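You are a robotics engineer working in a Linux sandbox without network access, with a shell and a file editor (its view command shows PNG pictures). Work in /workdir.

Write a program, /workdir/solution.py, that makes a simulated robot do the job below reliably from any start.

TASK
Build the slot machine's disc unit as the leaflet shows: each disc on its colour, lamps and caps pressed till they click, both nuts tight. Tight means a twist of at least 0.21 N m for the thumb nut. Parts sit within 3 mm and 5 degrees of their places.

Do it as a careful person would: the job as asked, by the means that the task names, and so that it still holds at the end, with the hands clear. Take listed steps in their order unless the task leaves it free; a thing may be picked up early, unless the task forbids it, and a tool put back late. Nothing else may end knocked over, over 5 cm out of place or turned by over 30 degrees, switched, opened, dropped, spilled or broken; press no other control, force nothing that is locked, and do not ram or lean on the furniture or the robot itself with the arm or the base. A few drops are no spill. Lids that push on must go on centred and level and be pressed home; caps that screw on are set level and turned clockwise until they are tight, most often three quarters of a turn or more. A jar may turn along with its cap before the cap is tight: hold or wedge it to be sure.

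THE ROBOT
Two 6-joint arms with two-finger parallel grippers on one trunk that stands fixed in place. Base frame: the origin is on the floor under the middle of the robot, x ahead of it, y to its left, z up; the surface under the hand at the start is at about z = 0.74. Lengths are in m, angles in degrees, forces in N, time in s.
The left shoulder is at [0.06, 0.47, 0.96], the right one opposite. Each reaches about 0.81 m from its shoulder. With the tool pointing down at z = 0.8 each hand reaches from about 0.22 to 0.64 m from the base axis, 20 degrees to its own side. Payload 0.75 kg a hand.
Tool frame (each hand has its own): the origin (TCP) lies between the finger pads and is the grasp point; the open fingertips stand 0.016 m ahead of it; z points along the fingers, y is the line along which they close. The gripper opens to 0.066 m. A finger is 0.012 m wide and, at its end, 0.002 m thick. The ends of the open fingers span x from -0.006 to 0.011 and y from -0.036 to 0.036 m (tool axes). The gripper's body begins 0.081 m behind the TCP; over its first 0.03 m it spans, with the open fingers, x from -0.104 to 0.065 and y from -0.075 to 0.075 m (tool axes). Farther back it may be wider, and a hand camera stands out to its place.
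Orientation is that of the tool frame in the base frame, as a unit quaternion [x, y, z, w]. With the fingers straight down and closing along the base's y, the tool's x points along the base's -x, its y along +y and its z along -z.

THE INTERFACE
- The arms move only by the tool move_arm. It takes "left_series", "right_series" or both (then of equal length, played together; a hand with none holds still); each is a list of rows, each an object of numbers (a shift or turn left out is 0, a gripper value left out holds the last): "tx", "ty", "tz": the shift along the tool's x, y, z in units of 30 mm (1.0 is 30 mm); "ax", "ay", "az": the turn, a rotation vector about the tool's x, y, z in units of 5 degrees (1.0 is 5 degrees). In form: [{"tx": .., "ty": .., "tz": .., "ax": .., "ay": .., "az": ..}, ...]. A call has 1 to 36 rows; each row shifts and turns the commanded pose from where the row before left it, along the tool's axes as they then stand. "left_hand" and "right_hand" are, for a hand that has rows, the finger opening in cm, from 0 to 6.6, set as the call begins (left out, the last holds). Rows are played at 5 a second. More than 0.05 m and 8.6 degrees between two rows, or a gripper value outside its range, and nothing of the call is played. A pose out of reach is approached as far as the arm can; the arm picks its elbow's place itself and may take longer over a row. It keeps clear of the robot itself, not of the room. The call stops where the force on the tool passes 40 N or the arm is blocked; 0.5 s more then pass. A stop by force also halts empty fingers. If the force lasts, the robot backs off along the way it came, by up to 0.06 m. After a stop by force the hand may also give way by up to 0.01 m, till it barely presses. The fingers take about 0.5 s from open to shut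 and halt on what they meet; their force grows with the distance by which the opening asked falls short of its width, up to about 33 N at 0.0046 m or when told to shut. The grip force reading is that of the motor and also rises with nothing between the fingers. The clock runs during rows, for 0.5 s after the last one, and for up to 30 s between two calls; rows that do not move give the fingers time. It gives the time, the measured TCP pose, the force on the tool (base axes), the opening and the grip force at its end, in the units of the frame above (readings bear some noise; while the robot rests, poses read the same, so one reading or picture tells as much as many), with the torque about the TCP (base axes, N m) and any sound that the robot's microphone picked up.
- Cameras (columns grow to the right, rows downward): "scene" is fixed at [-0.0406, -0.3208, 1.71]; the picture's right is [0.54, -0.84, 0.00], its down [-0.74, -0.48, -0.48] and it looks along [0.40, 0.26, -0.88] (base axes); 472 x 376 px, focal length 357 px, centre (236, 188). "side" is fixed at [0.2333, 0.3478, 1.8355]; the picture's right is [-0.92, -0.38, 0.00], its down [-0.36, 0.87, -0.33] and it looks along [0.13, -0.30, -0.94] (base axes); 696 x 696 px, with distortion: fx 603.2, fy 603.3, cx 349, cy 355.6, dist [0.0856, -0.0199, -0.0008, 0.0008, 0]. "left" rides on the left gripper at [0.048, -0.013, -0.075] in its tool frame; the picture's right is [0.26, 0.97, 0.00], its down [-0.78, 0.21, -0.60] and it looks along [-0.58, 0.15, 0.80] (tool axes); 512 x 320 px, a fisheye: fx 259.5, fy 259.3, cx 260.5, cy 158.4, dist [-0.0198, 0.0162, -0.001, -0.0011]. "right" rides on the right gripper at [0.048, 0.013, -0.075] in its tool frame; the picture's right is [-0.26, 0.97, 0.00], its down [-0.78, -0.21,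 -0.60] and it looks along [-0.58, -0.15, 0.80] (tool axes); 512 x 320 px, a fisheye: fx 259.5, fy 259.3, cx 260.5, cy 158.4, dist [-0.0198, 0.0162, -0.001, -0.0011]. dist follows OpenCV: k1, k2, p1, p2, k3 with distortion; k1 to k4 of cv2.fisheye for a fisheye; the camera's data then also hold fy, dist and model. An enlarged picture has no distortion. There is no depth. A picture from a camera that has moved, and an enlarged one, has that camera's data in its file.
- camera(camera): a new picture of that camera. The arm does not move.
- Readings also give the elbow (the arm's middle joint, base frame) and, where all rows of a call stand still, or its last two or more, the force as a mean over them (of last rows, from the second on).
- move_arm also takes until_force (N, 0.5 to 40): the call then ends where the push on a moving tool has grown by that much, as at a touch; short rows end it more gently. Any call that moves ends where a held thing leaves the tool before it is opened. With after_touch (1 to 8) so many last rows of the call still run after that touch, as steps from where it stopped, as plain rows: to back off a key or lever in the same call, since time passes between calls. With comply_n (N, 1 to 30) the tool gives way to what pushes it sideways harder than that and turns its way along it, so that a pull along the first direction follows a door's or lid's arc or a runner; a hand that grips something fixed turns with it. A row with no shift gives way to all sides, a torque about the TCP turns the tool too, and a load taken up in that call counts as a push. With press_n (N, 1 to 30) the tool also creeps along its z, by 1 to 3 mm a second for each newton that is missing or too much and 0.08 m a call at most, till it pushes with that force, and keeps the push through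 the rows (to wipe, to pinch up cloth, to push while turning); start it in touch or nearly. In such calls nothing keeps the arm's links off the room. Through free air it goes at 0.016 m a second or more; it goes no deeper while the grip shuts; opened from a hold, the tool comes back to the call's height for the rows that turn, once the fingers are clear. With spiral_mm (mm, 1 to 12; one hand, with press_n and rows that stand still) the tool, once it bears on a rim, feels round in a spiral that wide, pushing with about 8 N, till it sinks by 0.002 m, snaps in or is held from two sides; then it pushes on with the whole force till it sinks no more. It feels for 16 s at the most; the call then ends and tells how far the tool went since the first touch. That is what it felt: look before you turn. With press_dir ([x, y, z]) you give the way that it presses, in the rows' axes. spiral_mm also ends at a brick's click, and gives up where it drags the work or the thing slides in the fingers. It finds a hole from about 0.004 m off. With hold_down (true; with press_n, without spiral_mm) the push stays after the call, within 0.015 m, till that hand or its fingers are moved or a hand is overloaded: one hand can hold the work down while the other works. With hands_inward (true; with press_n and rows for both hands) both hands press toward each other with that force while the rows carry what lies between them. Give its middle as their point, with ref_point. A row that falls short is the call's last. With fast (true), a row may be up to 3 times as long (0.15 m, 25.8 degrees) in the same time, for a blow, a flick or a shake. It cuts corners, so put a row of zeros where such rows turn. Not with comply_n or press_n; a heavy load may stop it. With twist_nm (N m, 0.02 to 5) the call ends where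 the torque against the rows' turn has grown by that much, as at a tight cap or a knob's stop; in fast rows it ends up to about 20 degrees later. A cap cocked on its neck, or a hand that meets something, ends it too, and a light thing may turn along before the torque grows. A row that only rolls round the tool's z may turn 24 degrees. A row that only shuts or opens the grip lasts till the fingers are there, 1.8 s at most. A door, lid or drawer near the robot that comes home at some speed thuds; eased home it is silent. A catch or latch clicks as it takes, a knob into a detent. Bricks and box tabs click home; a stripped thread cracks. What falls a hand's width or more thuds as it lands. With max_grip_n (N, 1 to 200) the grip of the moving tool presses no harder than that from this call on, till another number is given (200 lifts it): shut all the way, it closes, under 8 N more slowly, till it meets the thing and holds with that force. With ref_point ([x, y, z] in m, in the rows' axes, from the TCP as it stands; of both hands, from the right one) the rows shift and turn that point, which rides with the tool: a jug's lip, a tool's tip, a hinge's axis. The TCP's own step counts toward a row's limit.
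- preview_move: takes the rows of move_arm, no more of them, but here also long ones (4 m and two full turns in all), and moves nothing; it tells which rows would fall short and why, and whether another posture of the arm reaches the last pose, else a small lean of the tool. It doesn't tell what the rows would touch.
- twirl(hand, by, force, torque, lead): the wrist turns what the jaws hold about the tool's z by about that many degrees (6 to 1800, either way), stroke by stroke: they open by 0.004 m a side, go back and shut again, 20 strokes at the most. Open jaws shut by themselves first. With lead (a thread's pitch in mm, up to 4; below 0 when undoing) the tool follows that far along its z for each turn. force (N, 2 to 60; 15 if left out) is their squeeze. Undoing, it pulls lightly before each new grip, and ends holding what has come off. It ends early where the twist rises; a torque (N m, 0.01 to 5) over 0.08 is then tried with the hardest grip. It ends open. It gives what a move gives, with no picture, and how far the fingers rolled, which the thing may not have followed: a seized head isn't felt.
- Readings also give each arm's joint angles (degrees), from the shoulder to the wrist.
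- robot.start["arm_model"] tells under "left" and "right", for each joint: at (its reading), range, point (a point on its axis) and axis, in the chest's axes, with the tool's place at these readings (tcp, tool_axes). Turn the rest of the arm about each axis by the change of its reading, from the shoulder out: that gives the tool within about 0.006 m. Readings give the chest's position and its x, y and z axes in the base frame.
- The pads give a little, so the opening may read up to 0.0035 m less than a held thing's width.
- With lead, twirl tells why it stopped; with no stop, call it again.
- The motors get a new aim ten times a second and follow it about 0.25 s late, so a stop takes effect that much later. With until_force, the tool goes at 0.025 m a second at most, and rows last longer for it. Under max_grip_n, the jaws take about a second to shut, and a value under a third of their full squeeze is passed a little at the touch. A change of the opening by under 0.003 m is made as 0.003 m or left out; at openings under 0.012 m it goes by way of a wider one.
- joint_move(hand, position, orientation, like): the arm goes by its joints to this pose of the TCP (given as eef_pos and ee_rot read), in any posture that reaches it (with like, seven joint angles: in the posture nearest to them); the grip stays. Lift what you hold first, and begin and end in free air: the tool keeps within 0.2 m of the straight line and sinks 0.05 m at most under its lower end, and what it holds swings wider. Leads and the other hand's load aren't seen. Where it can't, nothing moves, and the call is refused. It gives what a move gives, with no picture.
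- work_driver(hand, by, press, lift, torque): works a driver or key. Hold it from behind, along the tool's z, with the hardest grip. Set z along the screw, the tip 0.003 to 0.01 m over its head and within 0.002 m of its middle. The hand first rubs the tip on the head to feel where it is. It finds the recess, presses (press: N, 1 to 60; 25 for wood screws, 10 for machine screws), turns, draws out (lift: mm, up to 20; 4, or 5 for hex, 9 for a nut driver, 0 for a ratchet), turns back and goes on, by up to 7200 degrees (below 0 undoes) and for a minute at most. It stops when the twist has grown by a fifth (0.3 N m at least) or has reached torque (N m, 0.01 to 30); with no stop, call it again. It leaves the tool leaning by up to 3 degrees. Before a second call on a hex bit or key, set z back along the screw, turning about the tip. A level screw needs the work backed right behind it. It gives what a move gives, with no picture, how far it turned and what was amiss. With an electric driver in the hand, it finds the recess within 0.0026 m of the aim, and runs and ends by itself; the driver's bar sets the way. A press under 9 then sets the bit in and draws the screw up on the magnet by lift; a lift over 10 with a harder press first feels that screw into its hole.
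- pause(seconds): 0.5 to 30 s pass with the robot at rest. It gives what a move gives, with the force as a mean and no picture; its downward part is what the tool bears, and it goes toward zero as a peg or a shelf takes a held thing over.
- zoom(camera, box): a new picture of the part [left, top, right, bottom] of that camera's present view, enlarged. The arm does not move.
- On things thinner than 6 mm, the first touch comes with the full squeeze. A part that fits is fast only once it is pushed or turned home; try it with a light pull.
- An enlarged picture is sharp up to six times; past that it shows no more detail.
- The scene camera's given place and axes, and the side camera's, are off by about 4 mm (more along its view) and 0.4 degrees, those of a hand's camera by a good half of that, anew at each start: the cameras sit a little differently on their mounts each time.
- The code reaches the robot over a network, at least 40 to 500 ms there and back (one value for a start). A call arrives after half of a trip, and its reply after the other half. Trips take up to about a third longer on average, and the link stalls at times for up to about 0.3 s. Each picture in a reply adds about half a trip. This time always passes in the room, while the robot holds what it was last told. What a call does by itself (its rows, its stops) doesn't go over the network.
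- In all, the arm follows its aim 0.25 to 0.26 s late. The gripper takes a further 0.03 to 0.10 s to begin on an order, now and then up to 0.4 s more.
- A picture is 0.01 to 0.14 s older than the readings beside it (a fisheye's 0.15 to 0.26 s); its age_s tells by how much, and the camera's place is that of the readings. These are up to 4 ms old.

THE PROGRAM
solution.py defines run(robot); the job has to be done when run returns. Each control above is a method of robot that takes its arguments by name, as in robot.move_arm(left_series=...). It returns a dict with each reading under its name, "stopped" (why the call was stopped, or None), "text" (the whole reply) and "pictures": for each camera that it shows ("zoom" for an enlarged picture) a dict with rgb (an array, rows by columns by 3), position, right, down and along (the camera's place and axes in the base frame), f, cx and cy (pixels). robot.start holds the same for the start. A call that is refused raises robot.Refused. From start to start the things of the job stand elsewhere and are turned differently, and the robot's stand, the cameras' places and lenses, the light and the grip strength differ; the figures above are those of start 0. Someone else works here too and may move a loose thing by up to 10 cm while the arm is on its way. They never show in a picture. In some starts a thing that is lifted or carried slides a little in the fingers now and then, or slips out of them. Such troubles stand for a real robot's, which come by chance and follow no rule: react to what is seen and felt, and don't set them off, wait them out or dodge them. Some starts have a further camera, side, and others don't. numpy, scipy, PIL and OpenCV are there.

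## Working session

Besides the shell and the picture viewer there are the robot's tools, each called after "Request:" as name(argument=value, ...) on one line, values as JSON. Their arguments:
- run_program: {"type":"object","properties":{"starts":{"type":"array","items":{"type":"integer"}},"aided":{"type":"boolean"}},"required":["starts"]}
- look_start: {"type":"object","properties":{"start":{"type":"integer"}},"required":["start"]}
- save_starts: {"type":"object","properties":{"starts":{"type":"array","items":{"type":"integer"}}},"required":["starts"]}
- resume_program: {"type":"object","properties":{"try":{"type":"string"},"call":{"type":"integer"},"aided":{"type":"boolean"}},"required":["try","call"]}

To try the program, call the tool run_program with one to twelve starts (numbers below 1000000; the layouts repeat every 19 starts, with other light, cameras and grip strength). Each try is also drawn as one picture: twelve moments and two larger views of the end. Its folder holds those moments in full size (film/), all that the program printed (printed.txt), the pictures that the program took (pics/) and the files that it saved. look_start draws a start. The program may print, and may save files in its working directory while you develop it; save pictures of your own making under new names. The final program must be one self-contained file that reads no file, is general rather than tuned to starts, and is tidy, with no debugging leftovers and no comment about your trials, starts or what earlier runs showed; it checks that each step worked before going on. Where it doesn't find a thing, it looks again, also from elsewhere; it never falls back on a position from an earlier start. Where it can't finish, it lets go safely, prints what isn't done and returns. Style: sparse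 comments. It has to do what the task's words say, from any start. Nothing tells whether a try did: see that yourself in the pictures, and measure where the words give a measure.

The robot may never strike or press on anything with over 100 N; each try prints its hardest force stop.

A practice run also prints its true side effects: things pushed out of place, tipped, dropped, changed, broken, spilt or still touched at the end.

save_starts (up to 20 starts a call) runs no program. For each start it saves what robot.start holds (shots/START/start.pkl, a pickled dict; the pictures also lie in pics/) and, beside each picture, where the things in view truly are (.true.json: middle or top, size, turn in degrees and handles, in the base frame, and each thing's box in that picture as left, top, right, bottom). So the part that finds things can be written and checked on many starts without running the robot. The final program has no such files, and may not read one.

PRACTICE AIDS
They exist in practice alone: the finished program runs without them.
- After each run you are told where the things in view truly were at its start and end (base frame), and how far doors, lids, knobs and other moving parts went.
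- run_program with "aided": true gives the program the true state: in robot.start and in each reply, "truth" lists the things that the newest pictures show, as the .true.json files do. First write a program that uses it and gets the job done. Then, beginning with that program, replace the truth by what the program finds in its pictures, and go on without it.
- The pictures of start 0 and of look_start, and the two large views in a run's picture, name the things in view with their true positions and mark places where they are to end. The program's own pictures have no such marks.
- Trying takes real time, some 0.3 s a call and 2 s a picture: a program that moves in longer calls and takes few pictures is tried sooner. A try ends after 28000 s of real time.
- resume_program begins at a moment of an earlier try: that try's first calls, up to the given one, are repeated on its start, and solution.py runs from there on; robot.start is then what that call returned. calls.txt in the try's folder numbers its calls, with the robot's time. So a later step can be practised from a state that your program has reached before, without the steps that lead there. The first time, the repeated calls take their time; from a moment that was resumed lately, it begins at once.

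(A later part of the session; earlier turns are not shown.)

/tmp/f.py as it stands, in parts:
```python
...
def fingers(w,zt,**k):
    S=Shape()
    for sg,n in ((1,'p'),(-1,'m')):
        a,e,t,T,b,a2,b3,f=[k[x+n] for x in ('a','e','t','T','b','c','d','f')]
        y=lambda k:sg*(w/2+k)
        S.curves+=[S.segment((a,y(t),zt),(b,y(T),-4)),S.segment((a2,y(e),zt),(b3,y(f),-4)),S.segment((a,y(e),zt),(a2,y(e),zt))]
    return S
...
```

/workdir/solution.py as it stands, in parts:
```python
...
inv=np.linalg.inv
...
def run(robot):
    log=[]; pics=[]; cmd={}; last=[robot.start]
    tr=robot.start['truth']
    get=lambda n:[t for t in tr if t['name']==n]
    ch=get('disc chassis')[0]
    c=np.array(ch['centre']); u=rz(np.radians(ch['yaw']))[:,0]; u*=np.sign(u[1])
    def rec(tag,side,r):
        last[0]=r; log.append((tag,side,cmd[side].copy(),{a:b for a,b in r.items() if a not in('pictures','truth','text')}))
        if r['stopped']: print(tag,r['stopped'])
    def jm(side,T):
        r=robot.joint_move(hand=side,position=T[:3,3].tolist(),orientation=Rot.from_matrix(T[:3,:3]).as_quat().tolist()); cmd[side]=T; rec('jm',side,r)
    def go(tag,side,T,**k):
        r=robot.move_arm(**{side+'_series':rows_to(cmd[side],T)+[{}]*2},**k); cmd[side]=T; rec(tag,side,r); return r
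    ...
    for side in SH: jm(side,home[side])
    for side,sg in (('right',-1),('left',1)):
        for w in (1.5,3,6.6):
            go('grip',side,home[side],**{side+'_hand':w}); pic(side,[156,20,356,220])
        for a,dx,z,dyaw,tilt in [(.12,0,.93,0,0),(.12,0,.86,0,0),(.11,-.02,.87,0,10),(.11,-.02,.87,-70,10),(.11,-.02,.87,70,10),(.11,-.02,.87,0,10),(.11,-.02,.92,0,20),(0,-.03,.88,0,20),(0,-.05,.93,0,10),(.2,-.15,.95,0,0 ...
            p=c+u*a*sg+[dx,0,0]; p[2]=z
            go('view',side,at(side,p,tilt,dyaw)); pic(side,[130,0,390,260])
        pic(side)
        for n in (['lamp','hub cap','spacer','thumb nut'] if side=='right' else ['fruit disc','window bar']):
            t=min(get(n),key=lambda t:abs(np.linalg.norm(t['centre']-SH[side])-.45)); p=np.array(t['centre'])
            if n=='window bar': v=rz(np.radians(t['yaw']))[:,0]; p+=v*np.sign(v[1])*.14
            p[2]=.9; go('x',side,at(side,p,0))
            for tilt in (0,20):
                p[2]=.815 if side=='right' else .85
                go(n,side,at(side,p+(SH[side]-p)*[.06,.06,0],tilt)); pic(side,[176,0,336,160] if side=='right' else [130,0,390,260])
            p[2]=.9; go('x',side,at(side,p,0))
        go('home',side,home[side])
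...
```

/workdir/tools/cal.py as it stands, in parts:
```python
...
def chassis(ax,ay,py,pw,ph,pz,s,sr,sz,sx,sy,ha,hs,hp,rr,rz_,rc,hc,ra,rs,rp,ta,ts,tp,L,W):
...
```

```bash
cd /workdir
cat > build.sh <<'E'
#!/bin/sh
cd /workdir; cat src/[1-9]_*.py "$@" > solution.py; python3 -c "import solution"
E
chmod +x build.sh
cat > src/1_geom.py <<'E'
"""Builds the slot machine's disc unit: lamps, discs, hub caps, spacers, window bar, thumb nuts.

Outlines of the parts are fitted to the pictures. One Kalman filter takes these fits and
estimates the places of the parts together with the errors of the arms and cameras.
"""
from itertools import product
from types import SimpleNamespace

import cv2
import numpy as np
from numpy.linalg import inv, norm
from scipy.spatial import ConvexHull
from scipy.spatial.transform import Rotation

MM, DEG = 1e-3, np.pi / 180
UP = np.array([0., 0., 1.])


class Failed(Exception):
    pass


# ---------------------------------------------------------------- geometry

def ry(a):
    c, s = np.cos(a), np.sin(a)
    return np.array([[c, 0, s], [0, 1, 0], [-s, 0, c]])


def rz(a):
    c, s = np.cos(a), np.sin(a)
    return np.array([[c, -s, 0], [s, c, 0], [0, 0, 1]])


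def pose(R=None, p=(0, 0, 0)):
    T = np.eye(4)
    T[:3, 3] = p
    if R is not None:
        T[:3, :3] = R
    return T


def turn(v):
    return cv2.Rodrigues(np.array(v, float))[0]


def rotvec(R):
    return Rotation.from_matrix(R).as_rotvec()


def move(x):
    return pose(turn(x[3:6]), x[:3])


def twist(T):
    return np.r_[T[:3, 3], rotvec(T[:3, :3])]


def apply(T, points):
    return np.asarray(points) @ T[:3, :3].T + T[:3, 3]


def raised(T, by):
    return pose(p=UP * by) @ T


def blend(A, B, share):
    return A @ move(twist(inv(A) @ B) * share)


def unit(v):
    return v / (norm(v, axis=-1, keepdims=True) + 1e-12)


def wrap(a):
    return (a + np.pi) % (2 * np.pi) - np.pi


def heading(v):
    return np.arctan2(v[1], v[0])


def lean(T):
    return np.arccos(np.clip(T[2, 2], -1, 1))


def swing(a, b):
    """The least rotation that takes direction a to direction b."""
    axis = np.cross(a, b)
    return turn(unit(axis) * np.arctan2(norm(axis), a @ b))


def adjoint(T):
    R = T[:3, :3]
    return np.block([[R, np.cross(T[:3, 3], R.T).T], [np.zeros((3, 3)), R]])


def sigmas(mm, deg):
    return np.r_[np.ones(3) * mm * MM, np.ones(3) * deg * DEG]


def spread(mm, deg):
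    return np.diag(sigmas(mm, deg) ** 2)


E
cat > src/2_vision.py <<'E'
# ---------------------------------------------------------------- shapes (mm)

class Shape:
    """Edges and solids of a thing. An edge's tone is +1 where it is brighter outside."""

    def __init__(self):
        self.curves, self.rods, self.boxes = [], [], []

    @staticmethod
    def _segment(a, b, tone=0):
        a, b = np.array(a, float), np.array(b, float)
        n = int(np.clip(norm(b - a), 8, 90))
        t = (np.arange(n)[:, None] + .5) / n
        return (a + t * (b - a)) * MM, np.tile(unit(b - a), (n, 1)), tone

    def line(self, a, b, tone=0):
        self.curves.append(self._segment(a, b, tone))
        return self

    def circle(self, x, y, z, r, tone=0):
        a = np.linspace(0, 2 * np.pi, int(np.clip(r * 8, 12, 160)), endpoint=False)
        c, s = np.cos(a), np.sin(a)
        self.curves.append((np.c_[x + r * c, y + r * s, z + 0 * a] * MM, np.c_[-s, c, 0 * a], tone))
        return self

    def rect(self, x, y, z, a, b):
        corners = [(x - a, y - b, z), (x + a, y - b, z), (x + a, y + b, z), (x - a, y + b, z)]
        for i in range(4):
            self.line(corners[i - 1], corners[i])
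        return self

    def rod(self, x, y, r, z0, z1, outlined=True):
        self.rods.append((x, y, r, z0, z1, outlined))
        return self

    def peg(self, x, y, z0, top, chamfer):
        self.rod(x, y, 3.97, z0, top - chamfer).circle(x, y, top - chamfer, 3.97)
        return self.circle(x, y, top, 3.97 - chamfer)

    def box(self, low, high):
        self.boxes.append((np.array(low), np.array(high)))
        return self

    def edges(self, eye):
        curves = list(self.curves)
        for x, y, r, z0, z1, outlined in self.rods:
            d = eye[:2] / MM - (x, y)
            if outlined and norm(d) > 1.3 * r:
                for sign in (1, -1):
                    a = heading(d) + sign * np.arccos(r / norm(d))
                    p = (x + r * np.cos(a), y + r * np.sin(a))
                    curves.append(self._segment((*p, z0), (*p, z1)))
        points, tangents, tones = zip(*curves)
        group = np.repeat(np.arange(len(curves)), [len(p) for p in points])
        return np.vstack(points), np.vstack(tangents), np.array(tones)[group], group

    def hides(self, eye, points, grow=-.08):
        P = points / MM
        D = eye / MM - P
        D[np.abs(D) < 1e-9] = 1e-9
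        hidden = np.zeros(len(P), bool)
        a = (D[:, :2] ** 2).sum(1)
        for x, y, r, z0, z1, _ in self.rods:
            o = P[:, :2] - (x, y)
            b = (o * D[:, :2]).sum(1)
            h = b * b - a * ((o * o).sum(1) - (r + grow) ** 2)
            root = np.sqrt(np.maximum(h, 0))
            t0, t1 = np.sort([(z0 - grow - P[:, 2]) / D[:, 2], (z1 + grow - P[:, 2]) / D[:, 2]], 0)
            hidden |= (np.maximum((-b - root) / a, t0).clip(0) < np.minimum((root - b) / a, t1).clip(max=1))
        for low, high in self.boxes:
            t0, t1 = np.sort([(low - grow - P) / D, (high + grow - P) / D], 0)
            hidden |= t0.max(1).clip(0) < t1.min(1).clip(max=1)
        return hidden


TABLE_Z, TRAY_Z, REST_Z, PLATE_Z = .74, .744, .754, .772
AXLE_X = {'red': -110, 'green': 0, 'blue': 110}
AXLE_Y, PIN_Y, STUD_X = 2.65, -31.35, 185
AXLE_TOP, PIN_TOP, STUD_TOP, COLLAR_TOP, PAD_TOP = 50.3, 9.8, 46.6, 10.55, 1.2


def chassis_shape():
    shape = Shape().rect(0, 0, 0, 199.6, 64.9).box((-199, -64, -8), (199, 64, -1))
    for x in AXLE_X.values():
        shape.circle(x, AXLE_Y, .74, 14.54).circle(x, AXLE_Y, COLLAR_TOP, 7.93)
        shape.rod(x, AXLE_Y, 7.93, 0, COLLAR_TOP).peg(x, AXLE_Y, COLLAR_TOP, AXLE_TOP, 1.2)
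        shape.rect(x, PIN_Y, PAD_TOP, 15.15, 10.11).peg(x, PIN_Y, PAD_TOP, PIN_TOP, 1.2)
        for dx, dy in product((-15.51, 15.51), repeat=2):
            shape.circle(x + dx, AXLE_Y + dy, .8, 2.96)
    for x in (-STUD_X, STUD_X):
        shape.peg(x, PIN_Y, 0, STUD_TOP, 1)
    return shape


def disc_shape():
    shape = Shape().circle(0, 0, 14.7, 47.28, 1).circle(0, 0, 14.7, 48.2, -1).circle(0, 0, 14.7, 50)
    shape.rod(0, 0, 50, 10, 14.7, False).rod(0, 0, 12.02, 14.7, 30).circle(0, 0, 14.7, 12.02)
    return shape.circle(0, 0, 30, 12.02).circle(0, 0, 30, 4.28)


def bar_shape():
    shape = Shape().rect(0, 0, 6, 200, 17.97).rect(0, 0, 0, 200, 17.97)
    for x, r in ((-STUD_X, 4.77), (-110, 12.4), (0, 12.4), (110, 12.4), (STUD_X, 4.77)):
        shape.circle(x, 0, 6, r)
    return shape.box((-200, -17.97, 0), (200, 17.97, 6))


def tube_shape(r, wall, top_r, top):
    return Shape().circle(0, 0, 0, r).rod(0, 0, r, 0, wall).circle(0, 0, top, top_r)


def finger_shape(opening):
    shape = Shape()
    for sign in (1, -1):
        def at(x, y, z):
            return x, sign * (opening / MM / 2 + y), z
        shape.line(at(12.25, 11.6, -4), at(8.25, 2.8, 16), sign)
        shape.line(at(8.25, -.1, 16), at(-1.35, -.1, 16), sign)
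        shape.line(at(-1.35, -.1, 16), at(-8.6, 1.9, -4), sign)
    return shape


FINGER_SOLIDS = [ConvexHull(np.array(corners) * MM).equations for corners in (
    [(8.3, 0, 16), (-1.4, 0, 16), (8.3, 2.8, 16), (-1.4, 2.8, 16), (12.3, 11.6, -4),
     (24.4, 13, -40), (29, 5.5, -42), (-22, 5.7, -42), (-17, 13, -40)],
    [(27, 5, -41), (32, 4.5, -49), (32, 23, -47), (26, 29, -59), (30, 5, -70), (25, 35, -75),
     (-22, 5.7, -42), (-30, 7, -70), (-20, 30, -60)])]

# width: between the fingers; hold: height of the grip over the foot; size: what tells its distance
KINDS = {name: SimpleNamespace(name=name, shape=shape, radius=radius * MM, height=height * MM,
                               width=width * MM, hold=hold * MM, size=size * MM)
         for name, shape, radius, height, width, hold, size in (
    ('chassis', chassis_shape(), 210, 50, 0, 0, 60),
    ('lamp', tube_shape(7.5, 14.3, 6, 16.7), 7.5, 18, 15, 11, 7),
    ('disc', disc_shape(), 50, 30, 24, 23.5, 30),
    ('cap', tube_shape(8.47, 14.05, 8.47, 14.05), 8.5, 16, 17, 9.5, 7),
    ('spacer', tube_shape(8.98, 28.05, 8.98, 28.05).circle(0, 0, 28.05, 4.4), 9, 28, 18, 19, 9),
    ('bar', bar_shape(), 200, 6, 36, 3, 15),
    ('nut', Shape().circle(0, 0, 14.6, 13.1).circle(0, 0, 14.6, 4.33).rod(0, 0, 13, 0, 14.6, False),
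     14, 15, 28, 8, 10))}


# ---------------------------------------------------------------- pictures

class View:
    def __init__(self, camera, picture):
        self.camera, self.rgb = camera, picture['rgb']
        self.f = np.array([picture['f'], picture.get('fy', picture['f'])])
        self.centre = np.array([picture['cx'], picture['cy']]) - .5
        self.model, self.dist = picture.get('model'), picture.get('dist')
        axes = np.column_stack([picture['right'], picture['down'], picture['along']])
        self.read = pose(turn(rotvec(axes)), picture['position'])
        self.image = cv2.GaussianBlur(self.rgb.astype(np.float32), (0, 0), .7)
        self.size = np.array(self.rgb.shape[1::-1])

    def pose(self):
        return self.camera.eye(self.read)

    def project(self, P):
        if self.model == 'fisheye':
            r = np.hypot(P[..., 0], P[..., 1]) + 1e-12
            t = np.arctan2(r, P[..., 2])
            xy = P[..., :2] * (t * np.polyval([*self.dist[::-1], 1], t * t) / r)[..., None]
        else:
            xy = P[..., :2] / np.maximum(P[..., 2:], 1e-3)
            if self.dist is not None:
                q = (xy ** 2).sum(-1, keepdims=True).clip(max=1.5)
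                xy = xy * (1 + q * (self.dist[0] + q * self.dist[1]))
        return xy * self.f + self.centre

    def pixels(self, points):
        return self.project(apply(inv(self.pose()), points))

    def inside(self, uv, margin=3):
        return ((uv > margin) & (uv < self.size - 1 - margin)).all(-1)

    def sample(self, uv, how=cv2.INTER_LINEAR):
        uv = uv.astype(np.float32)
        return cv2.remap(self.image, uv[..., 0], uv[..., 1], how, borderMode=cv2.BORDER_REPLICATE)


def visible_edges(view, shape, M, blocked):
    eye = inv(M)[:3, 3]
    P, D, tone, group = shape.edges(eye)
    seen = apply(M, P)
    uv = view.project(seen)
    i = np.flatnonzero((seen[:, 2] > .01) & view.inside(uv))
    i = i[np.unique(np.c_[group[i], uv[i] // 4] @ (1e6, 1e3, 1), return_index=True)[1]]
    i = i[~shape.hides(eye, P[i])]
    if blocked and len(i):
        i = i[~blocked(seen[i])]
    along = unit(view.project(apply(M, P[i] + D[i] * 1e-4)) - uv[i])
    return P[i], uv[i], np.c_[-along[:, 1], along[:, 0]], tone[i], group[i]


def nearest_edges(view, uv, normal, tone, reach):
    """Offset along each normal to the most likely edge, and how clear that edge is."""
    t = np.arange(-reach - 1, reach + 1.01, .5)
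    across = uv[:, None] + t[:, None] * normal[:, None]
    along = np.c_[-normal[:, 1], normal[:, 0]][:, None]
    profile = sum(view.sample(across + k * along, cv2.INTER_CUBIC) for k in (-1.5, 0, 1.5)) / 3
    change = profile[:, 2:] - profile[:, :-2]
    grey = change.mean(2)
    slope = np.sqrt(grey ** 2 + 2 * change.var(2))
    mid = slope[:, 1:-1]
    strength = mid / (1 + .012 * profile[:, 2:-2].mean(2))
    peak = (mid > slope[:, :-2]) & (mid >= slope[:, 2:]) & (strength > 1)
    peak &= grey[:, 1:-1] * tone[:, None] >= 0
    score = peak * np.sqrt(np.abs(strength)) * np.exp(-1.5 * (t[2:-2] / reach) ** 2)
    k, row = score.argmax(1), np.arange(len(uv))
    a, b, c = slope[row, k], slope[row, k + 1], slope[row, k + 2]
    offset = t[k + 2] + .25 * np.clip((a - c) / np.minimum(a - 2 * b + c, -1e-6), -1, 1)
    return offset, (score[row, k] > 0) * np.minimum(strength[row, k] / 4, 1)


def best_shift(view, uv, normal, reach):
    """The shift in the picture that lays the outline best onto edges of its own direction."""
    if not hasattr(view, 'grain'):
        smooth = cv2.GaussianBlur(view.image, (0, 0), 1.2)
        gx, gy = (cv2.Sobel(smooth, cv2.CV_32F, *d, scale=1 / 8) for d in ((1, 0), (0, 1)))
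        xx, xy, yy = (gx * gx).mean(2), (gx * gy).mean(2), (gy * gy).mean(2)
        total = xx + yy + (1.5 + .015 * smooth.mean(2)) ** 2
        view.grain = (xx - yy) / total, 2 * xy / total
    A, B = (np.pad(g, reach) for g in view.grain)
    n, total = 2 * reach + 1, 0
    for (u, v), (x, y) in zip(np.rint(uv).astype(int), normal.tolist()):
        total = total + A[v:v + n, u:u + n] * (x * x - y * y) + B[v:v + n, u:u + n] * (2 * x * y)
    far = np.linspace(-1, 1, n) ** 2
    v, u = np.unravel_index((total * (1 - .1 * (far[:, None] + far))).argmax(), (n, n))
    return np.array([u, v]) - reach


def fit_outline(view, shape, M0, cov, blocked=None, search=0, start=np.zeros(6)):
    """Fits the pose M0 @ move(x) of a shape in the camera; x has the prior covariance cov."""
    x, prior = start, inv(cov)
    for step, reach in enumerate((12, 8, 6, 4, 3, 2.5) if search else (6, 4, 3, 2.5)):
        P, uv, normal, tone, group = visible_edges(view, shape, M0 @ move(x), blocked)
        if len(P) < 12:
            return SimpleNamespace(score=0, count=0, total=len(P))
        if search and not step:
            uv = uv + best_shift(view, uv, normal, int(search))
        miss, clear = nearest_edges(view, uv, normal, tone, reach)
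        goal = uv + miss[:, None] * normal
        soft = reach / 3.5
        trust = clear / (1 + np.bincount(group, clear)[group] / 15) * min(1, (.7 / soft) ** 2) / .4 ** 2
        for _ in range(4):
            at = view.project(apply(M0 @ move(x), P))
            J = np.column_stack([((view.project(apply(M0 @ move(x + e * 1e-6), P)) - at) * normal).sum(1)
                                 for e in np.eye(6)]) / 1e-6
            weight = trust / (1 + (miss / soft) ** 2) ** 2
            info = J.T @ (J * weight[:, None]) + prior
            miss = ((goal - at) * normal).sum(1)
            dx = np.linalg.solve(info, J.T @ (weight * miss) - prior @ x)
            x, miss = x + dx, miss - J @ dx
    good = (clear > .35) & (np.abs(miss) < 1)
    return SimpleNamespace(x=x, M=M0 @ move(x), cov=inv(info), score=good.mean(), count=good.sum(),
                           total=len(P), surprise=np.sqrt(x @ prior @ x), uv=at, good=good)


E
cat > src/3_world.py <<'E'
# ---------------------------------------------------------------- what is where

class World:
    """The robot's latest readings and a Kalman filter over arms, cameras and things."""

    def __init__(self, robot):
        self.robot, self.reading = robot, robot.start
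        self.x, self.P = np.zeros(0), np.zeros((0, 0))
        self.things = []

    def slots(self, sigma):
        first = len(self.x)
        self.x = np.r_[self.x, np.zeros(len(sigma))]
        self.P = np.pad(self.P, (0, len(sigma)))
        self.P[first:, first:] = np.diag(np.square(sigma))
        return list(range(first, len(self.x)))

    def loosen(self, slots, sigma):
        self.P[slots, slots] += np.square(sigma)

    def sensitivity(self, function, slots):
        """The pose that function gives, and how it changes with the filter's state."""
        T = function()
        H, back = np.zeros((6, len(self.x))), inv(T)
        for i in set(slots):
            self.x[i] += 1e-6
            D = back @ function()
            self.x[i] -= 1e-6
            H[:, i] = D[(0, 1, 2, 2, 0, 1), (3, 3, 3, 1, 2, 0)] / 1e-6
        return T, H

    def blocker(self, view, but=None):
        eye = view.pose()
        others = [(t.kind.shape, inv(t.pose()) @ eye) for t in self.things if t is not but]

        def blocked(points):
            hidden = view.camera.hides(points)
            for shape, T in others:
                hidden |= shape.hides(T[:3, 3], apply(T, points), .25)
            return hidden
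        return blocked

    def match(self, view, thing, doubt=None, blocked=True):
        """Fits a thing to a picture; doubt is how far it may have moved unseen."""
        M0, H = self.sensitivity(lambda: inv(view.pose()) @ thing.pose(), view.camera.slots + thing.chain())
        A = adjoint(inv(M0))
        slop = A @ spread(*view.camera.slop) @ A.T
        P = visible_edges(view, thing.kind.shape, M0, None)[0]
        if len(P) < 12:
            return SimpleNamespace(score=0, count=0, total=0)
        sight = P.mean(0) - inv(M0)[:3, 3]
        slop[:3, :3] += np.outer(sight, sight) * (.2 * norm(sight) / view.f[0] / thing.kind.size) ** 2
        doubt = np.zeros(6) if doubt is None else doubt
        S = H @ self.P @ H.T + slop + np.diag(doubt ** 2)
        at = view.project(apply(M0, P))
        J = np.stack([view.project(apply(M0 @ move(e * 1e-6), P)) - at for e in np.eye(6)], -1) / 1e-6
        root = np.linalg.cholesky(S)
        shift = norm(J.mean(0) @ root, 2)
        # A shift is found by search; other large changes of the outline get starts of their own.
        _, size, ways = np.linalg.svd((J - J.mean(0)).reshape(-1, 6) @ root / np.sqrt(len(P)), False)
        starts = [np.zeros(6)] + [sign * root @ way for way in ways[size > 3][:3] for sign in (1.2, -1.2)]
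        search = min(3.5 * shift, 110) if shift > 2 else 0
        hidden = self.blocker(view, thing) if blocked else None
        best = None
        for start in starts:
            fit = fit_outline(view, thing.kind.shape, M0, S, hidden, search, start)
            if best is None or fit.score * fit.count > best.score * best.count:
                best = fit
            if best.score > .85 and best.count > 40:
                break
        vars(best).update(view=view, thing=thing, M0=M0, H=H, S=S, slop=slop, doubt=doubt)
        return best

    def accept(self, fit):
        self.loosen(fit.thing.slots, fit.doubt)
        gain = self.P @ fit.H.T @ inv(fit.S)
        wanted = fit.x - fit.slop @ np.linalg.solve(fit.S, fit.x)
        self.x += gain @ fit.x
        for _ in range(2):
            self.x += gain @ (wanted - twist(inv(fit.view.pose() @ fit.M0) @ fit.thing.pose()))
        self.P -= gain @ (fit.S - fit.cov) @ gain.T
        self.P = (self.P + self.P.T) / 2
        for thing in self.things:
            thing.fold()

    def see(self, view, thing, doubt=None, score=.6, count=25, blocked=True):
        fit = self.match(view, thing, doubt, blocked)
        found = fit.score >= score and fit.count >= count and fit.surprise < 7
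        if found:
            self.accept(fit)
        return found


class Thing:
    """A rigid thing that stands in the room, or rides on a parent: a hand or the chassis."""

    def __init__(self, world, kind, T, sigma, parent=None, colour=None):
        self.world, self.kind, self.T, self.parent, self.colour = world, kind, T, parent, colour
        self.slots = world.slots(sigma)

    def __str__(self):
        return f'{self.colour} {self.kind.name}' if self.colour else self.kind.name

    def local(self):
        return self.T @ move(self.world.x[self.slots])

    def pose(self):
        return self.parent.pose() @ self.local() if self.parent else self.local()

    def place(self):
        return self.pose()[:3, 3]

    def chain(self):
        return self.slots + (self.parent.chain() if self.parent else [])

    def fold(self):
        self.T = self.local()
        self.world.x[self.slots] = 0

    def reset(self, T, sigma, parent=None):
        world = self.world
        self.T, self.parent = T, parent
        world.x[self.slots] = world.P[self.slots] = world.P[:, self.slots] = 0
        world.loosen(self.slots, sigma)

    def attach(self, parent, sigma):
        world = self.world
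        T, H = world.sensitivity(lambda: inv(parent.pose()) @ self.pose() if parent else self.pose(),
                                 self.chain() + (parent.chain() if parent else []))
        F = np.eye(len(world.x))
        F[self.slots] = H
        world.P = F @ world.P @ F.T
        self.T, self.parent = T, parent
        world.x[self.slots] = 0
        world.loosen(self.slots, sigma)


class Camera:
    slop = .3, .03

    def __init__(self, world, name, sigma=sigmas((4, 4, 8), .4)):
        self.world, self.name = world, name
        self.slots = world.slots(sigma)
        pictures = world.robot.start['pictures']
        if name not in pictures:
            pictures = world.robot.camera(camera=name)['pictures']
        self.lens = View(self, pictures[name])

    def eye(self, read=None):
        return self.lens.read @ move(self.world.x[self.slots])

    def hides(self, points):
        return np.zeros(len(points), bool)

    def zoom(self, middle, side):
        side = int(min(side, *self.lens.size))
        left, top = np.clip(np.asarray(middle) - side / 2, 0, self.lens.size - side).astype(int).tolist()
        reply = self.world.robot.zoom(camera=self.name, box=[left, top, left + side, top + side])
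        return View(self, reply['pictures']['zoom'])

    def look_at(self, point, radius):
        p = apply(inv(self.eye()), point)
        side = 2 * self.lens.f[0] * np.arctan(radius / norm(p))
        return self.zoom(self.lens.project(p), max(side, self.lens.size.max() / 6))


E
cat > src/4_arm.py <<'E'
# ---------------------------------------------------------------- arms

UPPER, CROOK, FORE, HAND = np.hypot(.3, .06), np.arctan2(.06, .3), .3, .2
PAD = np.array([3.5, 0, 11.5]) * MM
CLEAR_Z = .89


def forward(q):
    """Tool pose, from the shoulder, for six joint angles."""
    R = rz(q[0]) @ ry(q[1])
    elbow = R @ (.06, 0, .3)
    R = R @ ry(q[2])
    wrist = elbow + R[:, 2] * FORE
    R = R @ rz(q[3]) @ ry(q[4]) @ rz(q[5])
    return pose(R, wrist + R[:, 2] * HAND)


def inverse(T):
    wrist = T[:3, 3] - T[:3, 2] * HAND
    bend = np.arccos(np.clip((wrist @ wrist - UPPER ** 2 - FORE ** 2) / (2 * UPPER * FORE), -1, .995))
    q0 = heading(wrist)
    q1 = (np.arctan2(norm(wrist[:2]), wrist[2]) - CROOK
          - np.arctan2(FORE * np.sin(bend), UPPER + FORE * np.cos(bend)))
    M = (rz(q0) @ ry(q1 + bend + CROOK)).T @ T[:3, :3]
    return np.array([q0, q1, bend + CROOK, heading(M[:, 2]), lean(M), np.arctan2(M[2, 1], -M[2, 0])])


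def tool_at(point, yaw, tilt=0., pad=PAD):
    """Tool pose with the pads at point; by tilt the fingers point from straight down toward yaw."""
    R = rz(yaw) @ ry(np.pi - tilt)
    return pose(R, point - R @ pad)


def rows_between(A, B, n=None):
    x = twist(inv(A) @ B)
    n = n or int(max(norm(x[:3]) / .04, norm(x[3:]) / (8 * DEG))) + 1
    return [dict(zip(('tx', 'ty', 'tz', 'ax', 'ay', 'az'),
                     np.r_[turn(-x[3:] * i / n) @ x[:3] / n / .03, x[3:] / n / (5 * DEG)].tolist()))
            for i in range(n)]


def play(paths, rest=1, **options):
    """Sends each arm through its list of commanded poses, all arms in step."""
    world = next(iter(paths)).world
    rows = {arm: [] for arm in paths}
    for poses in zip(*paths.values()):
        n = max(len(rows_between(arm.command, T)) for arm, T in zip(paths, poses))
        for arm, T in zip(paths, poses):
            rows[arm] += rows_between(arm.command, T, n)
            arm.command = T
    for first in range(0, max(map(len, rows.values())) + rest, 36):
        series = {arm.name + '_series': (rows[arm] + [{}] * rest)[first:first + 36] for arm in paths}
        reply = world.reading = world.robot.move_arm(**series, **options)
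        if reply['stopped'] or any('out of reach' in key or 'short' in key for key in reply):
            for arm in paths:
                arm.resync()
            return SimpleNamespace(whole=False, reply=reply)
    return SimpleNamespace(whole=True, reply=reply)


class Arm(Camera):
    """An arm with its hand camera. Poses are true ones unless they are called commands."""
    slop = .15, .05

    def __init__(self, world, name):
        super().__init__(world, name, np.r_[sigmas(2.5, .25), np.array([1, .6, .6, 3, 2, 3]) * DEG,
                                            sigmas((2.5, 2.5, 4), .25)])
        self.sign = 1 if name == 'left' else -1
        self.shoulder = np.array([.06, .47 * self.sign, .96])
        side = self.sign
        self.seat = pose(turn(rotvec([[.256 * side, -.7756, -.577], [.9667, .2054 * side, .1527 * side],
                                      [0, -.5968, .8023]])), (.0473, .0126 * side, -.0752))
        # A joint moves only while its command leads it by more than slack around sag.
        self.sag = np.array([0, -.85, -.6, 0, 0, 0]) * DEG
        self.slack = np.array([.15, .55, .42, .17, .12, .25]) * DEG
        self.way = np.zeros(6)
        self.command = None
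        self.fingers = Thing(world, SimpleNamespace(name='fingers', size=.03), pose(), sigmas(.05, .02), self)

    def __getitem__(self, key):
        return np.array(self.world.reading[f'{self.name}_{key}'])

    def chain(self):
        return self.slots

    def joints(self):
        if getattr(self, 'parsed', None) is not self.world.reading:
            self.parsed = self.world.reading
            self.q = inverse(pose(Rotation.from_quat(self['ee_rot']).as_matrix(), self['eef_pos'] - self.shoulder))
        return self.q

    def base(self):
        return pose(p=self.shoulder) @ move(self.world.x[self.slots[:6]])

    def pose(self, q=None):
        return self.base() @ forward((self.joints() if q is None else q) + self.world.x[self.slots[6:12]])

    def solve(self, T):
        return inverse(inv(self.base()) @ T) - self.world.x[self.slots[6:12]]

    def mount(self):
        return self.seat @ move(self.world.x[self.slots[12:]])

    def eye(self, read=None):
        q = None if read is None else inverse(pose(p=-self.shoulder) @ read @ inv(self.seat))
        return self.pose(q) @ self.mount()

    def hides(self, points):
        hidden = np.zeros(len(points), bool)
        for sign, faces in product((1, -1), FINGER_SOLIDS):
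            T = pose(np.diag([1, sign, 1]), (0, -self['grip_width'] / 2, 0)) @ self.mount()
            here = apply(T, points) @ faces[:, :3].T + faces[:, 3] - .6 * MM
            there = faces[:, :3] @ T[:3, 3] + faces[:, 3] - .6 * MM
            t = here / (here - there + 1e-15)
            hidden |= np.where(here > there, t, 0).max(1).clip(0) < np.where(here > there, 1, t).min(1).clip(max=1)
        return hidden

    def stretch(self, T):
        return norm(apply(T, (0, 0, -HAND)) - self.base()[:3, 3])

    def bearing(self, point):
        return heading(point - self.shoulder)

    def lag(self):
        return inverse(self.command) - self.joints()

    def jump(self, command):
        self.world.reading = self.world.robot.joint_move(
            hand=self.name, position=(command[:3, 3] + self.shoulder).tolist(),
            orientation=Rotation.from_matrix(command[:3, :3]).as_quat().tolist())
        self.command = command

    def resync(self):
        """Rows are relative, so after a stop the command is set anew, to where the hand rests."""
        self.jump(forward(self.joints() + self.sag))
        self.way[:] = 0

    def lead(self, q, start):
        """The command that brings the joints from start to rest at q."""
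        return forward(q + self.sag + self.slack * np.clip((q - start) / (.1 * DEG), -1, 1))

    def learn(self, start):
        moved = self.joints() - start
        clear = np.abs(moved) > .12 * DEG
        self.way[clear] = np.sign(moved[clear])
        self.sag += .4 * clear * np.clip(self.lag() - self.way * self.slack - self.sag, -.5 * DEG, .5 * DEG)

    def path(self, poses):
        qs = [self.joints()] + [self.solve(T) for T in poses]
        return [self.lead(q, start) for start, q in zip(qs, qs[1:])]

    def go(self, *poses, opening=None, rest=2):
        start = self.joints()
        options = {} if opening is None else {self.name + '_hand': min(opening * 100, 6.6)}
        whole = play({self: self.path(poses)}, rest, **options).whole
        if whole:
            self.learn(start)
        return whole

    def travel(self, T, opening=None):
        """Up, over everything on the table, and down to T."""
        here = self.pose()
        A, B = (raised(X, max(0, CLEAR_Z - X[2, 3])) for X in (here, T))
        qa, qb = self.solve(A), self.solve(B)
        n = int(max(norm((A - B)[:3, 3]) / .035, np.abs(qa - qb).max() / (7 * DEG))) + 1
        over = [self.pose(qa + (qb - qa) * i / n) for i in range(n + 1)]
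        return self.go(*[raised(X, max(0, CLEAR_Z - X[2, 3])) for X in over], T, opening=opening)

    def error(self, T, point, q=None):
        here = self.pose(q)
        return np.r_[apply(T, point) - apply(here, point), rotvec(T[:3, :3] @ here[:3, :3].T)]

    def correction(self, T, point, tolerance):
        """A command for a small move, made with the joints that friction upsets least."""
        q, e = self.joints(), self.error(T, point) / tolerance
        J = np.column_stack([e - self.error(T, point, q + d * 1e-5) / tolerance for d in np.eye(6)]) / 1e-5
        lag, best = self.lag(), None
        for used in product((1, 0), repeat=6):
            Ju = J * used
            dq = np.linalg.solve(Ju.T @ Ju + np.eye(6) / (4 * DEG) ** 2, Ju.T @ e)
            way = np.sign(dq)
            take_up = way * np.maximum(way * (self.sag + way * self.slack - lag), 0)
            take_up *= np.where(way == self.way, .3, .8)
            noise = np.array(used) * .04 * DEG + .25 * np.abs(take_up)
            cost = norm(e - J @ dq) ** 2 + norm(J * noise) ** 2
            if any(used) and (best is None or cost < best[0]):
                best = cost, q + lag + dq + take_up
        return forward(best[1])

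    def settle(self, T, point=PAD, mm=(.4, .4, 1), deg=.6, tries=8):
        """Nudges the hand till a point that rides with it is where it would be at the pose T."""
        tolerance = sigmas(mm, deg)
        for _ in range(tries):
            if np.abs(self.error(T, point) / tolerance).max() < 1:
                return True
            start = self.joints()
            if play({self: [self.correction(T, point, tolerance)]}).whole:
                self.learn(start)
        return np.abs(self.error(T, point) / tolerance).max() < 1.5

    def grip(self, opening, force=200, rest=4):
        return play({self: []}, rest, max_grip_n=force, **{self.name + '_hand': min(opening * 100, 6.6)})

    def glance(self, side=260):
        return self.zoom((self.lens.centre[0], 0), side)


E
cat > src/dev.py <<'E'


import pickle, time, traceback
np.set_printoptions(precision=2, suppress=True, linewidth=200)
U = np.array([1e3] * 3 + [57.3] * 3)
DEV = SimpleNamespace(n=0, calls=[], fits={}, world=None)
class Spy:
    def __init__(s, robot): s.r = robot; s.start = robot.start; s.Refused = robot.Refused
    def __getattr__(s, name):
        def call(**k):
            try: r = getattr(s.r, name)(**k)
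            except s.Refused as e: print('REFUSED', name, e); raise
            DEV.n += 1
            DEV.truth = r.get('truth') or getattr(DEV, 'truth', None)
            odd = {a: b for a, b in r.items() if b and a not in ('text', 't', 'pictures', 'truth', 'taken') and not a.startswith(('left_', 'right_', 'chest')) and 'joints allow' not in a and 'times; it has' not in a}
            if odd: print('  #%d %s %s' % (DEV.n, name, odd))
            if name != 'zoom': DEV.calls.append((DEV.n, name, k, {a: b for a, b in r.items() if a not in ('pictures', 'text', 'truth')}))
            return r
        return call
def log(*a): print('#%d t%.0f' % (DEV.n, DEV.calls[-1][3].get('t', 0) if DEV.calls else 0), *a)
_match = World.match
def match(self, view, thing, doubt=None, blocked=True):
    f = _match(self, view, thing, doubt, blocked)
    if f.count:
        log('   fit', view.n, thing, '%.2f n%d s%.1f' % (f.score, f.count, f.surprise), f.x * U)
        if not hasattr(view, 'drawn'): view.drawn = np.ascontiguousarray((255 * (view.rgb[..., ::-1] / 255.) ** .8).astype(np.uint8))
        for p, g in zip(f.uv, f.good): cv2.circle(view.drawn, tuple(int(v) for v in np.rint(p.clip(-999, 999) * 8)), 4, (0, 255, 0) if g else (0, 0, 255), -1, cv2.LINE_AA, 3)
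        cv2.imwrite('v%04d.jpg' % view.n, view.drawn)
    else: log('   fit', view.n, thing, 'nothing', f.total)
    return f
World.match = match
_view = View.__init__
def view_init(self, *a): _view(self, *a); self.n = DEV.n
View.__init__ = view_init
_settle = Arm.settle
def settle(self, T, point=PAD, *a, **k):
    n = DEV.n; e0 = self.error(T, point); ok = _settle(self, T, point, *a, **k)
    log('   settle', self.name[0], DEV.n - n, ok, e0[:3] * 1e3, self.error(T, point) * U)
    return ok
Arm.settle = settle
if 'run' in globals():
    _run = run
    def run(robot):
        t = time.process_time()
        try: _run(Spy(robot))
        finally:
            pickle.dump(DEV.calls, open('calls.pkl', 'wb')); log('cpu', time.process_time() - t)
E
cat > /tmp/exp1.py <<'E'
def run(robot):
    try: exp(Spy(robot))
    finally: pickle.dump(DEV.calls, open('calls.pkl', 'wb'))
def exp(robot):
    w = World(robot); L, R = Arm(w, 'left'), Arm(w, 'right'); side = Camera(w, 'scene')
    names = {'disc chassis': 'chassis', 'fruit disc': 'disc', 'window bar': 'bar', 'spacer': 'spacer', 'lamp': 'lamp', 'hub cap': 'cap', 'thumb nut': 'nut'}
    for t in robot.start['truth']:
        if t['name'] in names:
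            k = names[t['name']]
            w.things.append(Thing(w, KINDS[k], pose(rz(t['yaw'] * DEG), [*t['centre'][:2], PLATE_Z if k == 'chassis' else t['foot_top_z'][0]]), sigmas((5, 5, .3), (.1, .1, 2 if k in ('chassis', 'bar') else .01))))
    of = lambda k: [t for t in w.things if t.kind.name == k and not t.parent]
    ch = of('chassis')[0]
    home = lambda a: tool_at(np.array([.33, .42 * a.sign, 1.0]), -a.sign * .2)
    for a in (L, R): a.jump(pose(p=-a.shoulder) @ home(a))
    sg = -np.sign(ch.pose()[1, 0])
    for a in (L, R):
        for o in (.03, .066):
            a.grip(o); a.fingers.kind.shape = finger_shape(a['grip_width']); w.see(a.zoom((256, 120), 200), a.fingers, blocked=False)
        for x, z, dy, tilt in ((.13, .92, 0, .15), (.11, .87, .7, .3)):
            p = apply(ch.pose(), (-a.sign * sg * x, 0, 0)) - (.02, 0, 0); p[2] = z
            a.travel(tool_at(p, a.bearing(p), tilt) @ pose(rz(dy * a.sign))); w.see(a.glance(), ch)
        log(w.x[a.slots[6:12]] / DEG, w.x[a.slots[12:]] * U)
        a.travel(home(a))
    def pick(a, t, tilt, pad=PAD):
        k = t.kind
        G = lambda: tool_at(t.place() + UP * k.hold, a.bearing(t.place()), tilt, pad)
        a.travel(raised(G(), .04), opening=k.width + .018)
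        w.see(a.look_at(t.place(), k.radius + .025), t)
        a.go(raised(G(), .018)); a.settle(raised(G(), .018), mm=(1.5, 1.5, 4), deg=1)
        a.go(raised(G(), .003)); a.settle(G(), mm=(.6, .6, .8))
        w.see(a.look_at(t.place() + UP * k.hold, k.radius + .015), t); a.settle(G(), mm=(.6, .6, .8))
        a.grip(0, 8, 6); log('soft', a['grip_width'], a['grasp_force']); a.grip(0); log('hard', a['grip_width'], a['grasp_force'])
        t.attach(a, sigmas(.7, (1.5, 1.5, .01))); log('held', t.local()[:3, 3] / MM, t.local()[:3, 2] / DEG)
        a.go(raised(a.pose(), .04))
        w.see(a.look_at(t.place() + UP * k.hold, k.radius + .015), t); log('held', t.local()[:3, 3] / MM, t.local()[:3, 2] / DEG)
    def rel(t): return (inv(ch.pose()) @ t.pose())
    def state(a, t, tag):
        log(tag, rel(t)[:3, 3] / MM, rel(t)[:2, 2] / DEG, 'F', a['force'], 'M', a['moment'], 'lag', a.lag() / DEG, 'w', a['grip_width'] * 1e3)
    def both(a, t):
        v = a.glance(220 if t.kind.name != 'disc' else 320); w.see(v, ch); w.see(v, t, sigmas(.7, (1.5, 1.5, 0))); log('held', t.local()[:3, 3] / MM, t.local()[:3, 2] / DEG)
    def put(a, t, x, y, top, seat, tilt):
        def G(z):
            p = apply(ch.pose(), np.array([x, y, z]) * MM); H = t.local()
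            Rt = tool_at(p, a.bearing(p), tilt)[:3, :3]; Rt = swing(Rt @ H[:3, 2], ch.pose()[:3, 2]) @ Rt
            return pose(Rt, p - Rt @ H[:3, 3])
        foot = lambda: t.local()[:3, 3]
        a.travel(G(top + 20)); both(a, t)
        a.go(G(top + 7)); a.settle(G(top + 4), foot(), (.7, .7, 1.5)); both(a, t)
        a.settle(G(top + 1.5), foot()); state(a, t, 'above')
        for z in [top - 2] + list(np.linspace(top - 5, seat, int((top - 5 - seat) / 8) + 2)):
            a.settle(G(z), foot(), tries=1); state(a, t, 'down %.1f' % z)
        both(a, t); state(a, t, 'seen')
    def press(a, t):
        for n in (6, 14, 22, 30):
            r = w.reading = robot.move_arm(**{a.name + '_series': [{}] * 12}, press_n=n, press_dir=(-a.pose()[2, :3]).tolist()); state(a, t, 'press %d' % n)
            if n == 14 or 'click' in r['text']: both(a, t); state(a, t, 'seen')
            if 'click' in r['text']: break
        a.resync(); state(a, t, 'resync')
    def leave(a, t):
        t.attach(ch, sigmas(1, (1.5, 1.5, .01))); a.grip(t.kind.width + .012); a.go(raised(a.pose(), .04)); both(a, t); state(a, t, 'left')
    near = lambda k, a: min(of(k), key=lambda t: abs(norm(t.place() - a.shoulder) - .45))
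    t = near('lamp', R); pick(R, t, .15); put(R, t, 110 * sg, PIN_Y, PIN_TOP, 2, .15); press(R, t); leave(R, t); R.travel(home(R))
    t = near('disc', L); pick(L, t, .3); put(L, t, 0, AXLE_Y, AXLE_TOP, 11, .3); leave(L, t); L.travel(home(L))
    t = near('cap', R); pick(R, t, .4); put(R, t, 0, AXLE_Y, AXLE_TOP, 42, .4); press(R, t); leave(R, t)
    t = near('spacer', R); pick(R, t, 0); put(R, t, 185 * sg, PIN_Y, STUD_TOP, 0, 0); leave(R, t)
    t = near('nut', R); pick(R, t, 0, PAD * (0, 1, 1)); put(R, t, 185 * sg, PIN_Y, STUD_TOP, 40, 0)
    for i in range(3):
        r = w.reading = robot.twirl(hand='right', by=720, force=20, torque=.3, lead=1.25); state(R, t, 'twirl'); both(R, t); state(R, t, 'seen')
    R.resync(); leave(R, t); R.travel(home(R))
E
./build.sh src/dev.py /tmp/exp1.py
```

```text
(no output)
```

Request:
run_program(starts=[17], aided=true)

```text
start 17: the program ran to its end; ended at 523 s after 239 calls; force stops 2, the hardest at 50 N; side effects: none; picture: runs/006_start17/film.png
truly, at the start (base frame, m): disc chassis middle [0.424, 0.022, 0.781], turned -100.0 degrees; fruit disc middle [0.37, 0.465, 0.755], turned 151.0 degrees; fruit disc middle [0.34, 0.318, 0.755], turned 108.0 degrees; fruit disc middle [0.529, 0.387, 0.755], turned 113.0 degrees; window bar middle [0.243, 0.04, 0.757], turned -90.0 degrees; spacer middle [0.349, -0.272, 0.758], turned -102.0 degrees; spacer middle [0.327, -0.374, 0.758], turned -102.0 degrees; lamp middle [0.447, -0.293, 0.753], turned -102.0 degrees; hub cap middle [0.398, -0.282, 0.752], turned -102.0 degrees; lamp middle [0.436, -0.344, 0.753], turned -102.0 degrees; hub cap middle [0.387, -0.333, 0.752], turned -102.0 degrees; lamp middle [0.425, -0.395, 0.753], turned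 -102.0 degrees; hub cap middle [0.376, -0.384, 0.752], turned -102.0 degrees; thumb nut middle [0.3, -0.262, 0.751], turned -102.0 degrees; thumb nut middle [0.278, -0.363, 0.751], turned -102.0 degrees; wooden rest middle [0.243, 0.04, 0.747], turned -90.0 degrees
truly, at the end (base frame, m): disc chassis middle [0.424, 0.021, 0.781], turned -100.0 degrees; fruit disc middle [0.37, 0.465, 0.755], turned 151.0 degrees; fruit disc middle [0.285, 0.341, 0.755], turned 109.0 degrees; fruit disc middle [0.529, 0.387, 0.755], turned 113.0 degrees; window bar middle [0.243, 0.04, 0.757], turned -90.0 degrees; spacer middle [0.362, -0.156, 0.787], turned -102.0 degrees; spacer middle [0.327, -0.374, 0.758], turned -102.0 degrees; lamp middle [0.447, -0.293, 0.753], turned -102.0 degrees; hub cap middle [0.438, 0.035, 0.783], turned -27.0 degrees; lamp middle [0.377, -0.065, 0.781], turned -41.0 degrees; hub cap middle [0.387, -0.333, 0.752], turned -102.0 degrees; lamp middle [0.425, -0.395, 0.753], turned -102.0 degrees; hub cap middle [0.376, -0.384, 0.752], turned -102.0 degrees; thumb nut middle [0.362, -0.156, 0.821], turned 129.0 degrees; thumb nut middle [0.278, -0.363, 0.751], turned -102.0 degrees; parts tray middle [0.363, -0.328, 0.746], turned -102.0 degrees
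.09 -0.6   0.02 -0.59 -0.46] w 26.5
  #229 twirl {'stops so far': '2, the hardest at 50 N', 'fingers rolled': 153.0, 'strokes': 5}
#229 t372 twirl [182.88 -29.63  17.81] [-0.82  2.06] F [-1.6 -1.   1.7] M [ 0.03 -0.09  0.03] lag [   0.8    -3.19   -0.78   -1.83    2.09 -175.77] w 66.0
#230 t372    fit 230 chassis 0.51 n73 s4.2 [ 0.13  0.33 -1.25  0.09 -0.12  0.03]
#230 t372    fit 230 nut 0.21 n14 s4.3 [-0.02  2.75  0.71 -3.06  0.19 -0.01]
#230 t372 held [ 1.14 -0.16 18.68] [  0.34   0.03 -57.29]
#230 t372 seen [182.88 -29.63  17.81] [-0.82  2.06] F [-1.6 -1.   1.7] M [ 0.03 -0.09  0.03] lag [   0.8    -3.19   -0.78   -1.83    2.09 -175.77] w 66.0
  #231 twirl {'stops so far': '2, the hardest at 50 N', 'fingers rolled': 3.0, 'strokes': 3}
#231 t445 twirl [181.51 -30.38   1.26] [-1.64  3.72] F [ 0.5 -0.1  2. ] M [-0.03  0.03  0.13] lag [   1.07   -6.18    0.75   -2.92    1.9  -175.78] w 65.8
#232 t445    fit 232 chassis 0.44 n59 s3.9 [ 0.31  0.73 -1.29  0.23 -0.23 -0.01]
#232 t445    fit 232 nut 0.22 n13 s2.9 [ 1.87  0.21 -0.92  0.23  1.26 -0.  ]
#232 t445 held [ 1.14 -0.16 18.68] [  0.34   0.03 -57.29]
#232 t445 seen [181.51 -30.38   1.26] [-1.64  3.72] F [ 0.5 -0.1  2. ] M [-0.03  0.03  0.13] lag [   1.07   -6.18    0.75   -2.92    1.9  -175.78] w 65.8
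  #233 twirl {'stops so far': '2, the hardest at 50 N', 'fingers rolled': 3.0, 'strokes': 3}
#233 t511 twirl [174.46 -37.01   0.72] [-2.26  4.95] F [-2.3  4.   6.7] M [-0.12 -0.06 -0.01] lag [   0.19   -7.27    2.61   -3.74   -0.06 -175.58] w 65.3
#234 t511    fit 234 chassis 0.50 n69 s6.2 [ 0.74  2.02 -0.46  0.48 -0.1  -0.01]
#234 t511    fit 234 nut 0.11 n7 s2.4 [-1.02  1.06  0.76 -1.28 -0.64 -0.  ]
#234 t511 held [ 1.14 -0.16 18.68] [  0.34   0.03 -57.29]
#234 t511 seen [174.46 -37.01   0.72] [-2.26  4.95] F [-2.3  4.   6.7] M [-0.12 -0.06 -0.01] lag [   0.19   -7.27    2.61   -3.74   -0.06 -175.58] w 65.3
  #235 joint_move {'stops so far': '2, the hardest at 50 N'}
  #236 move_arm {'stops so far': '2, the hardest at 50 N'}
  #237 move_arm {'stops so far': '2, the hardest at 50 N'}
#238 t516    fit 238 chassis 0.41 n63 s3.4 [ 0.15 -0.24 -0.17 -0.02  0.17  0.06]
#238 t516    fit 238 nut 0.12 n9 s3.3 [-0.06  3.51  2.32 -0.32 -0.27 -0.01]
#238 t516 held [174.41 -36.72   0.81] [-2.25  4.94 57.04]
#238 t516 left [174.41 -36.72   0.81] [-2.25  4.94] F [ 2.1 -0.3 -5.9] M [ 0.1  -0.04  0.04] lag [ 0.32 -2.   -1.07 -0.04  0.38  0.67] w 40.300000000000004
  #239 move_arm {'stops so far': '2, the hardest at 50 N'}
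```

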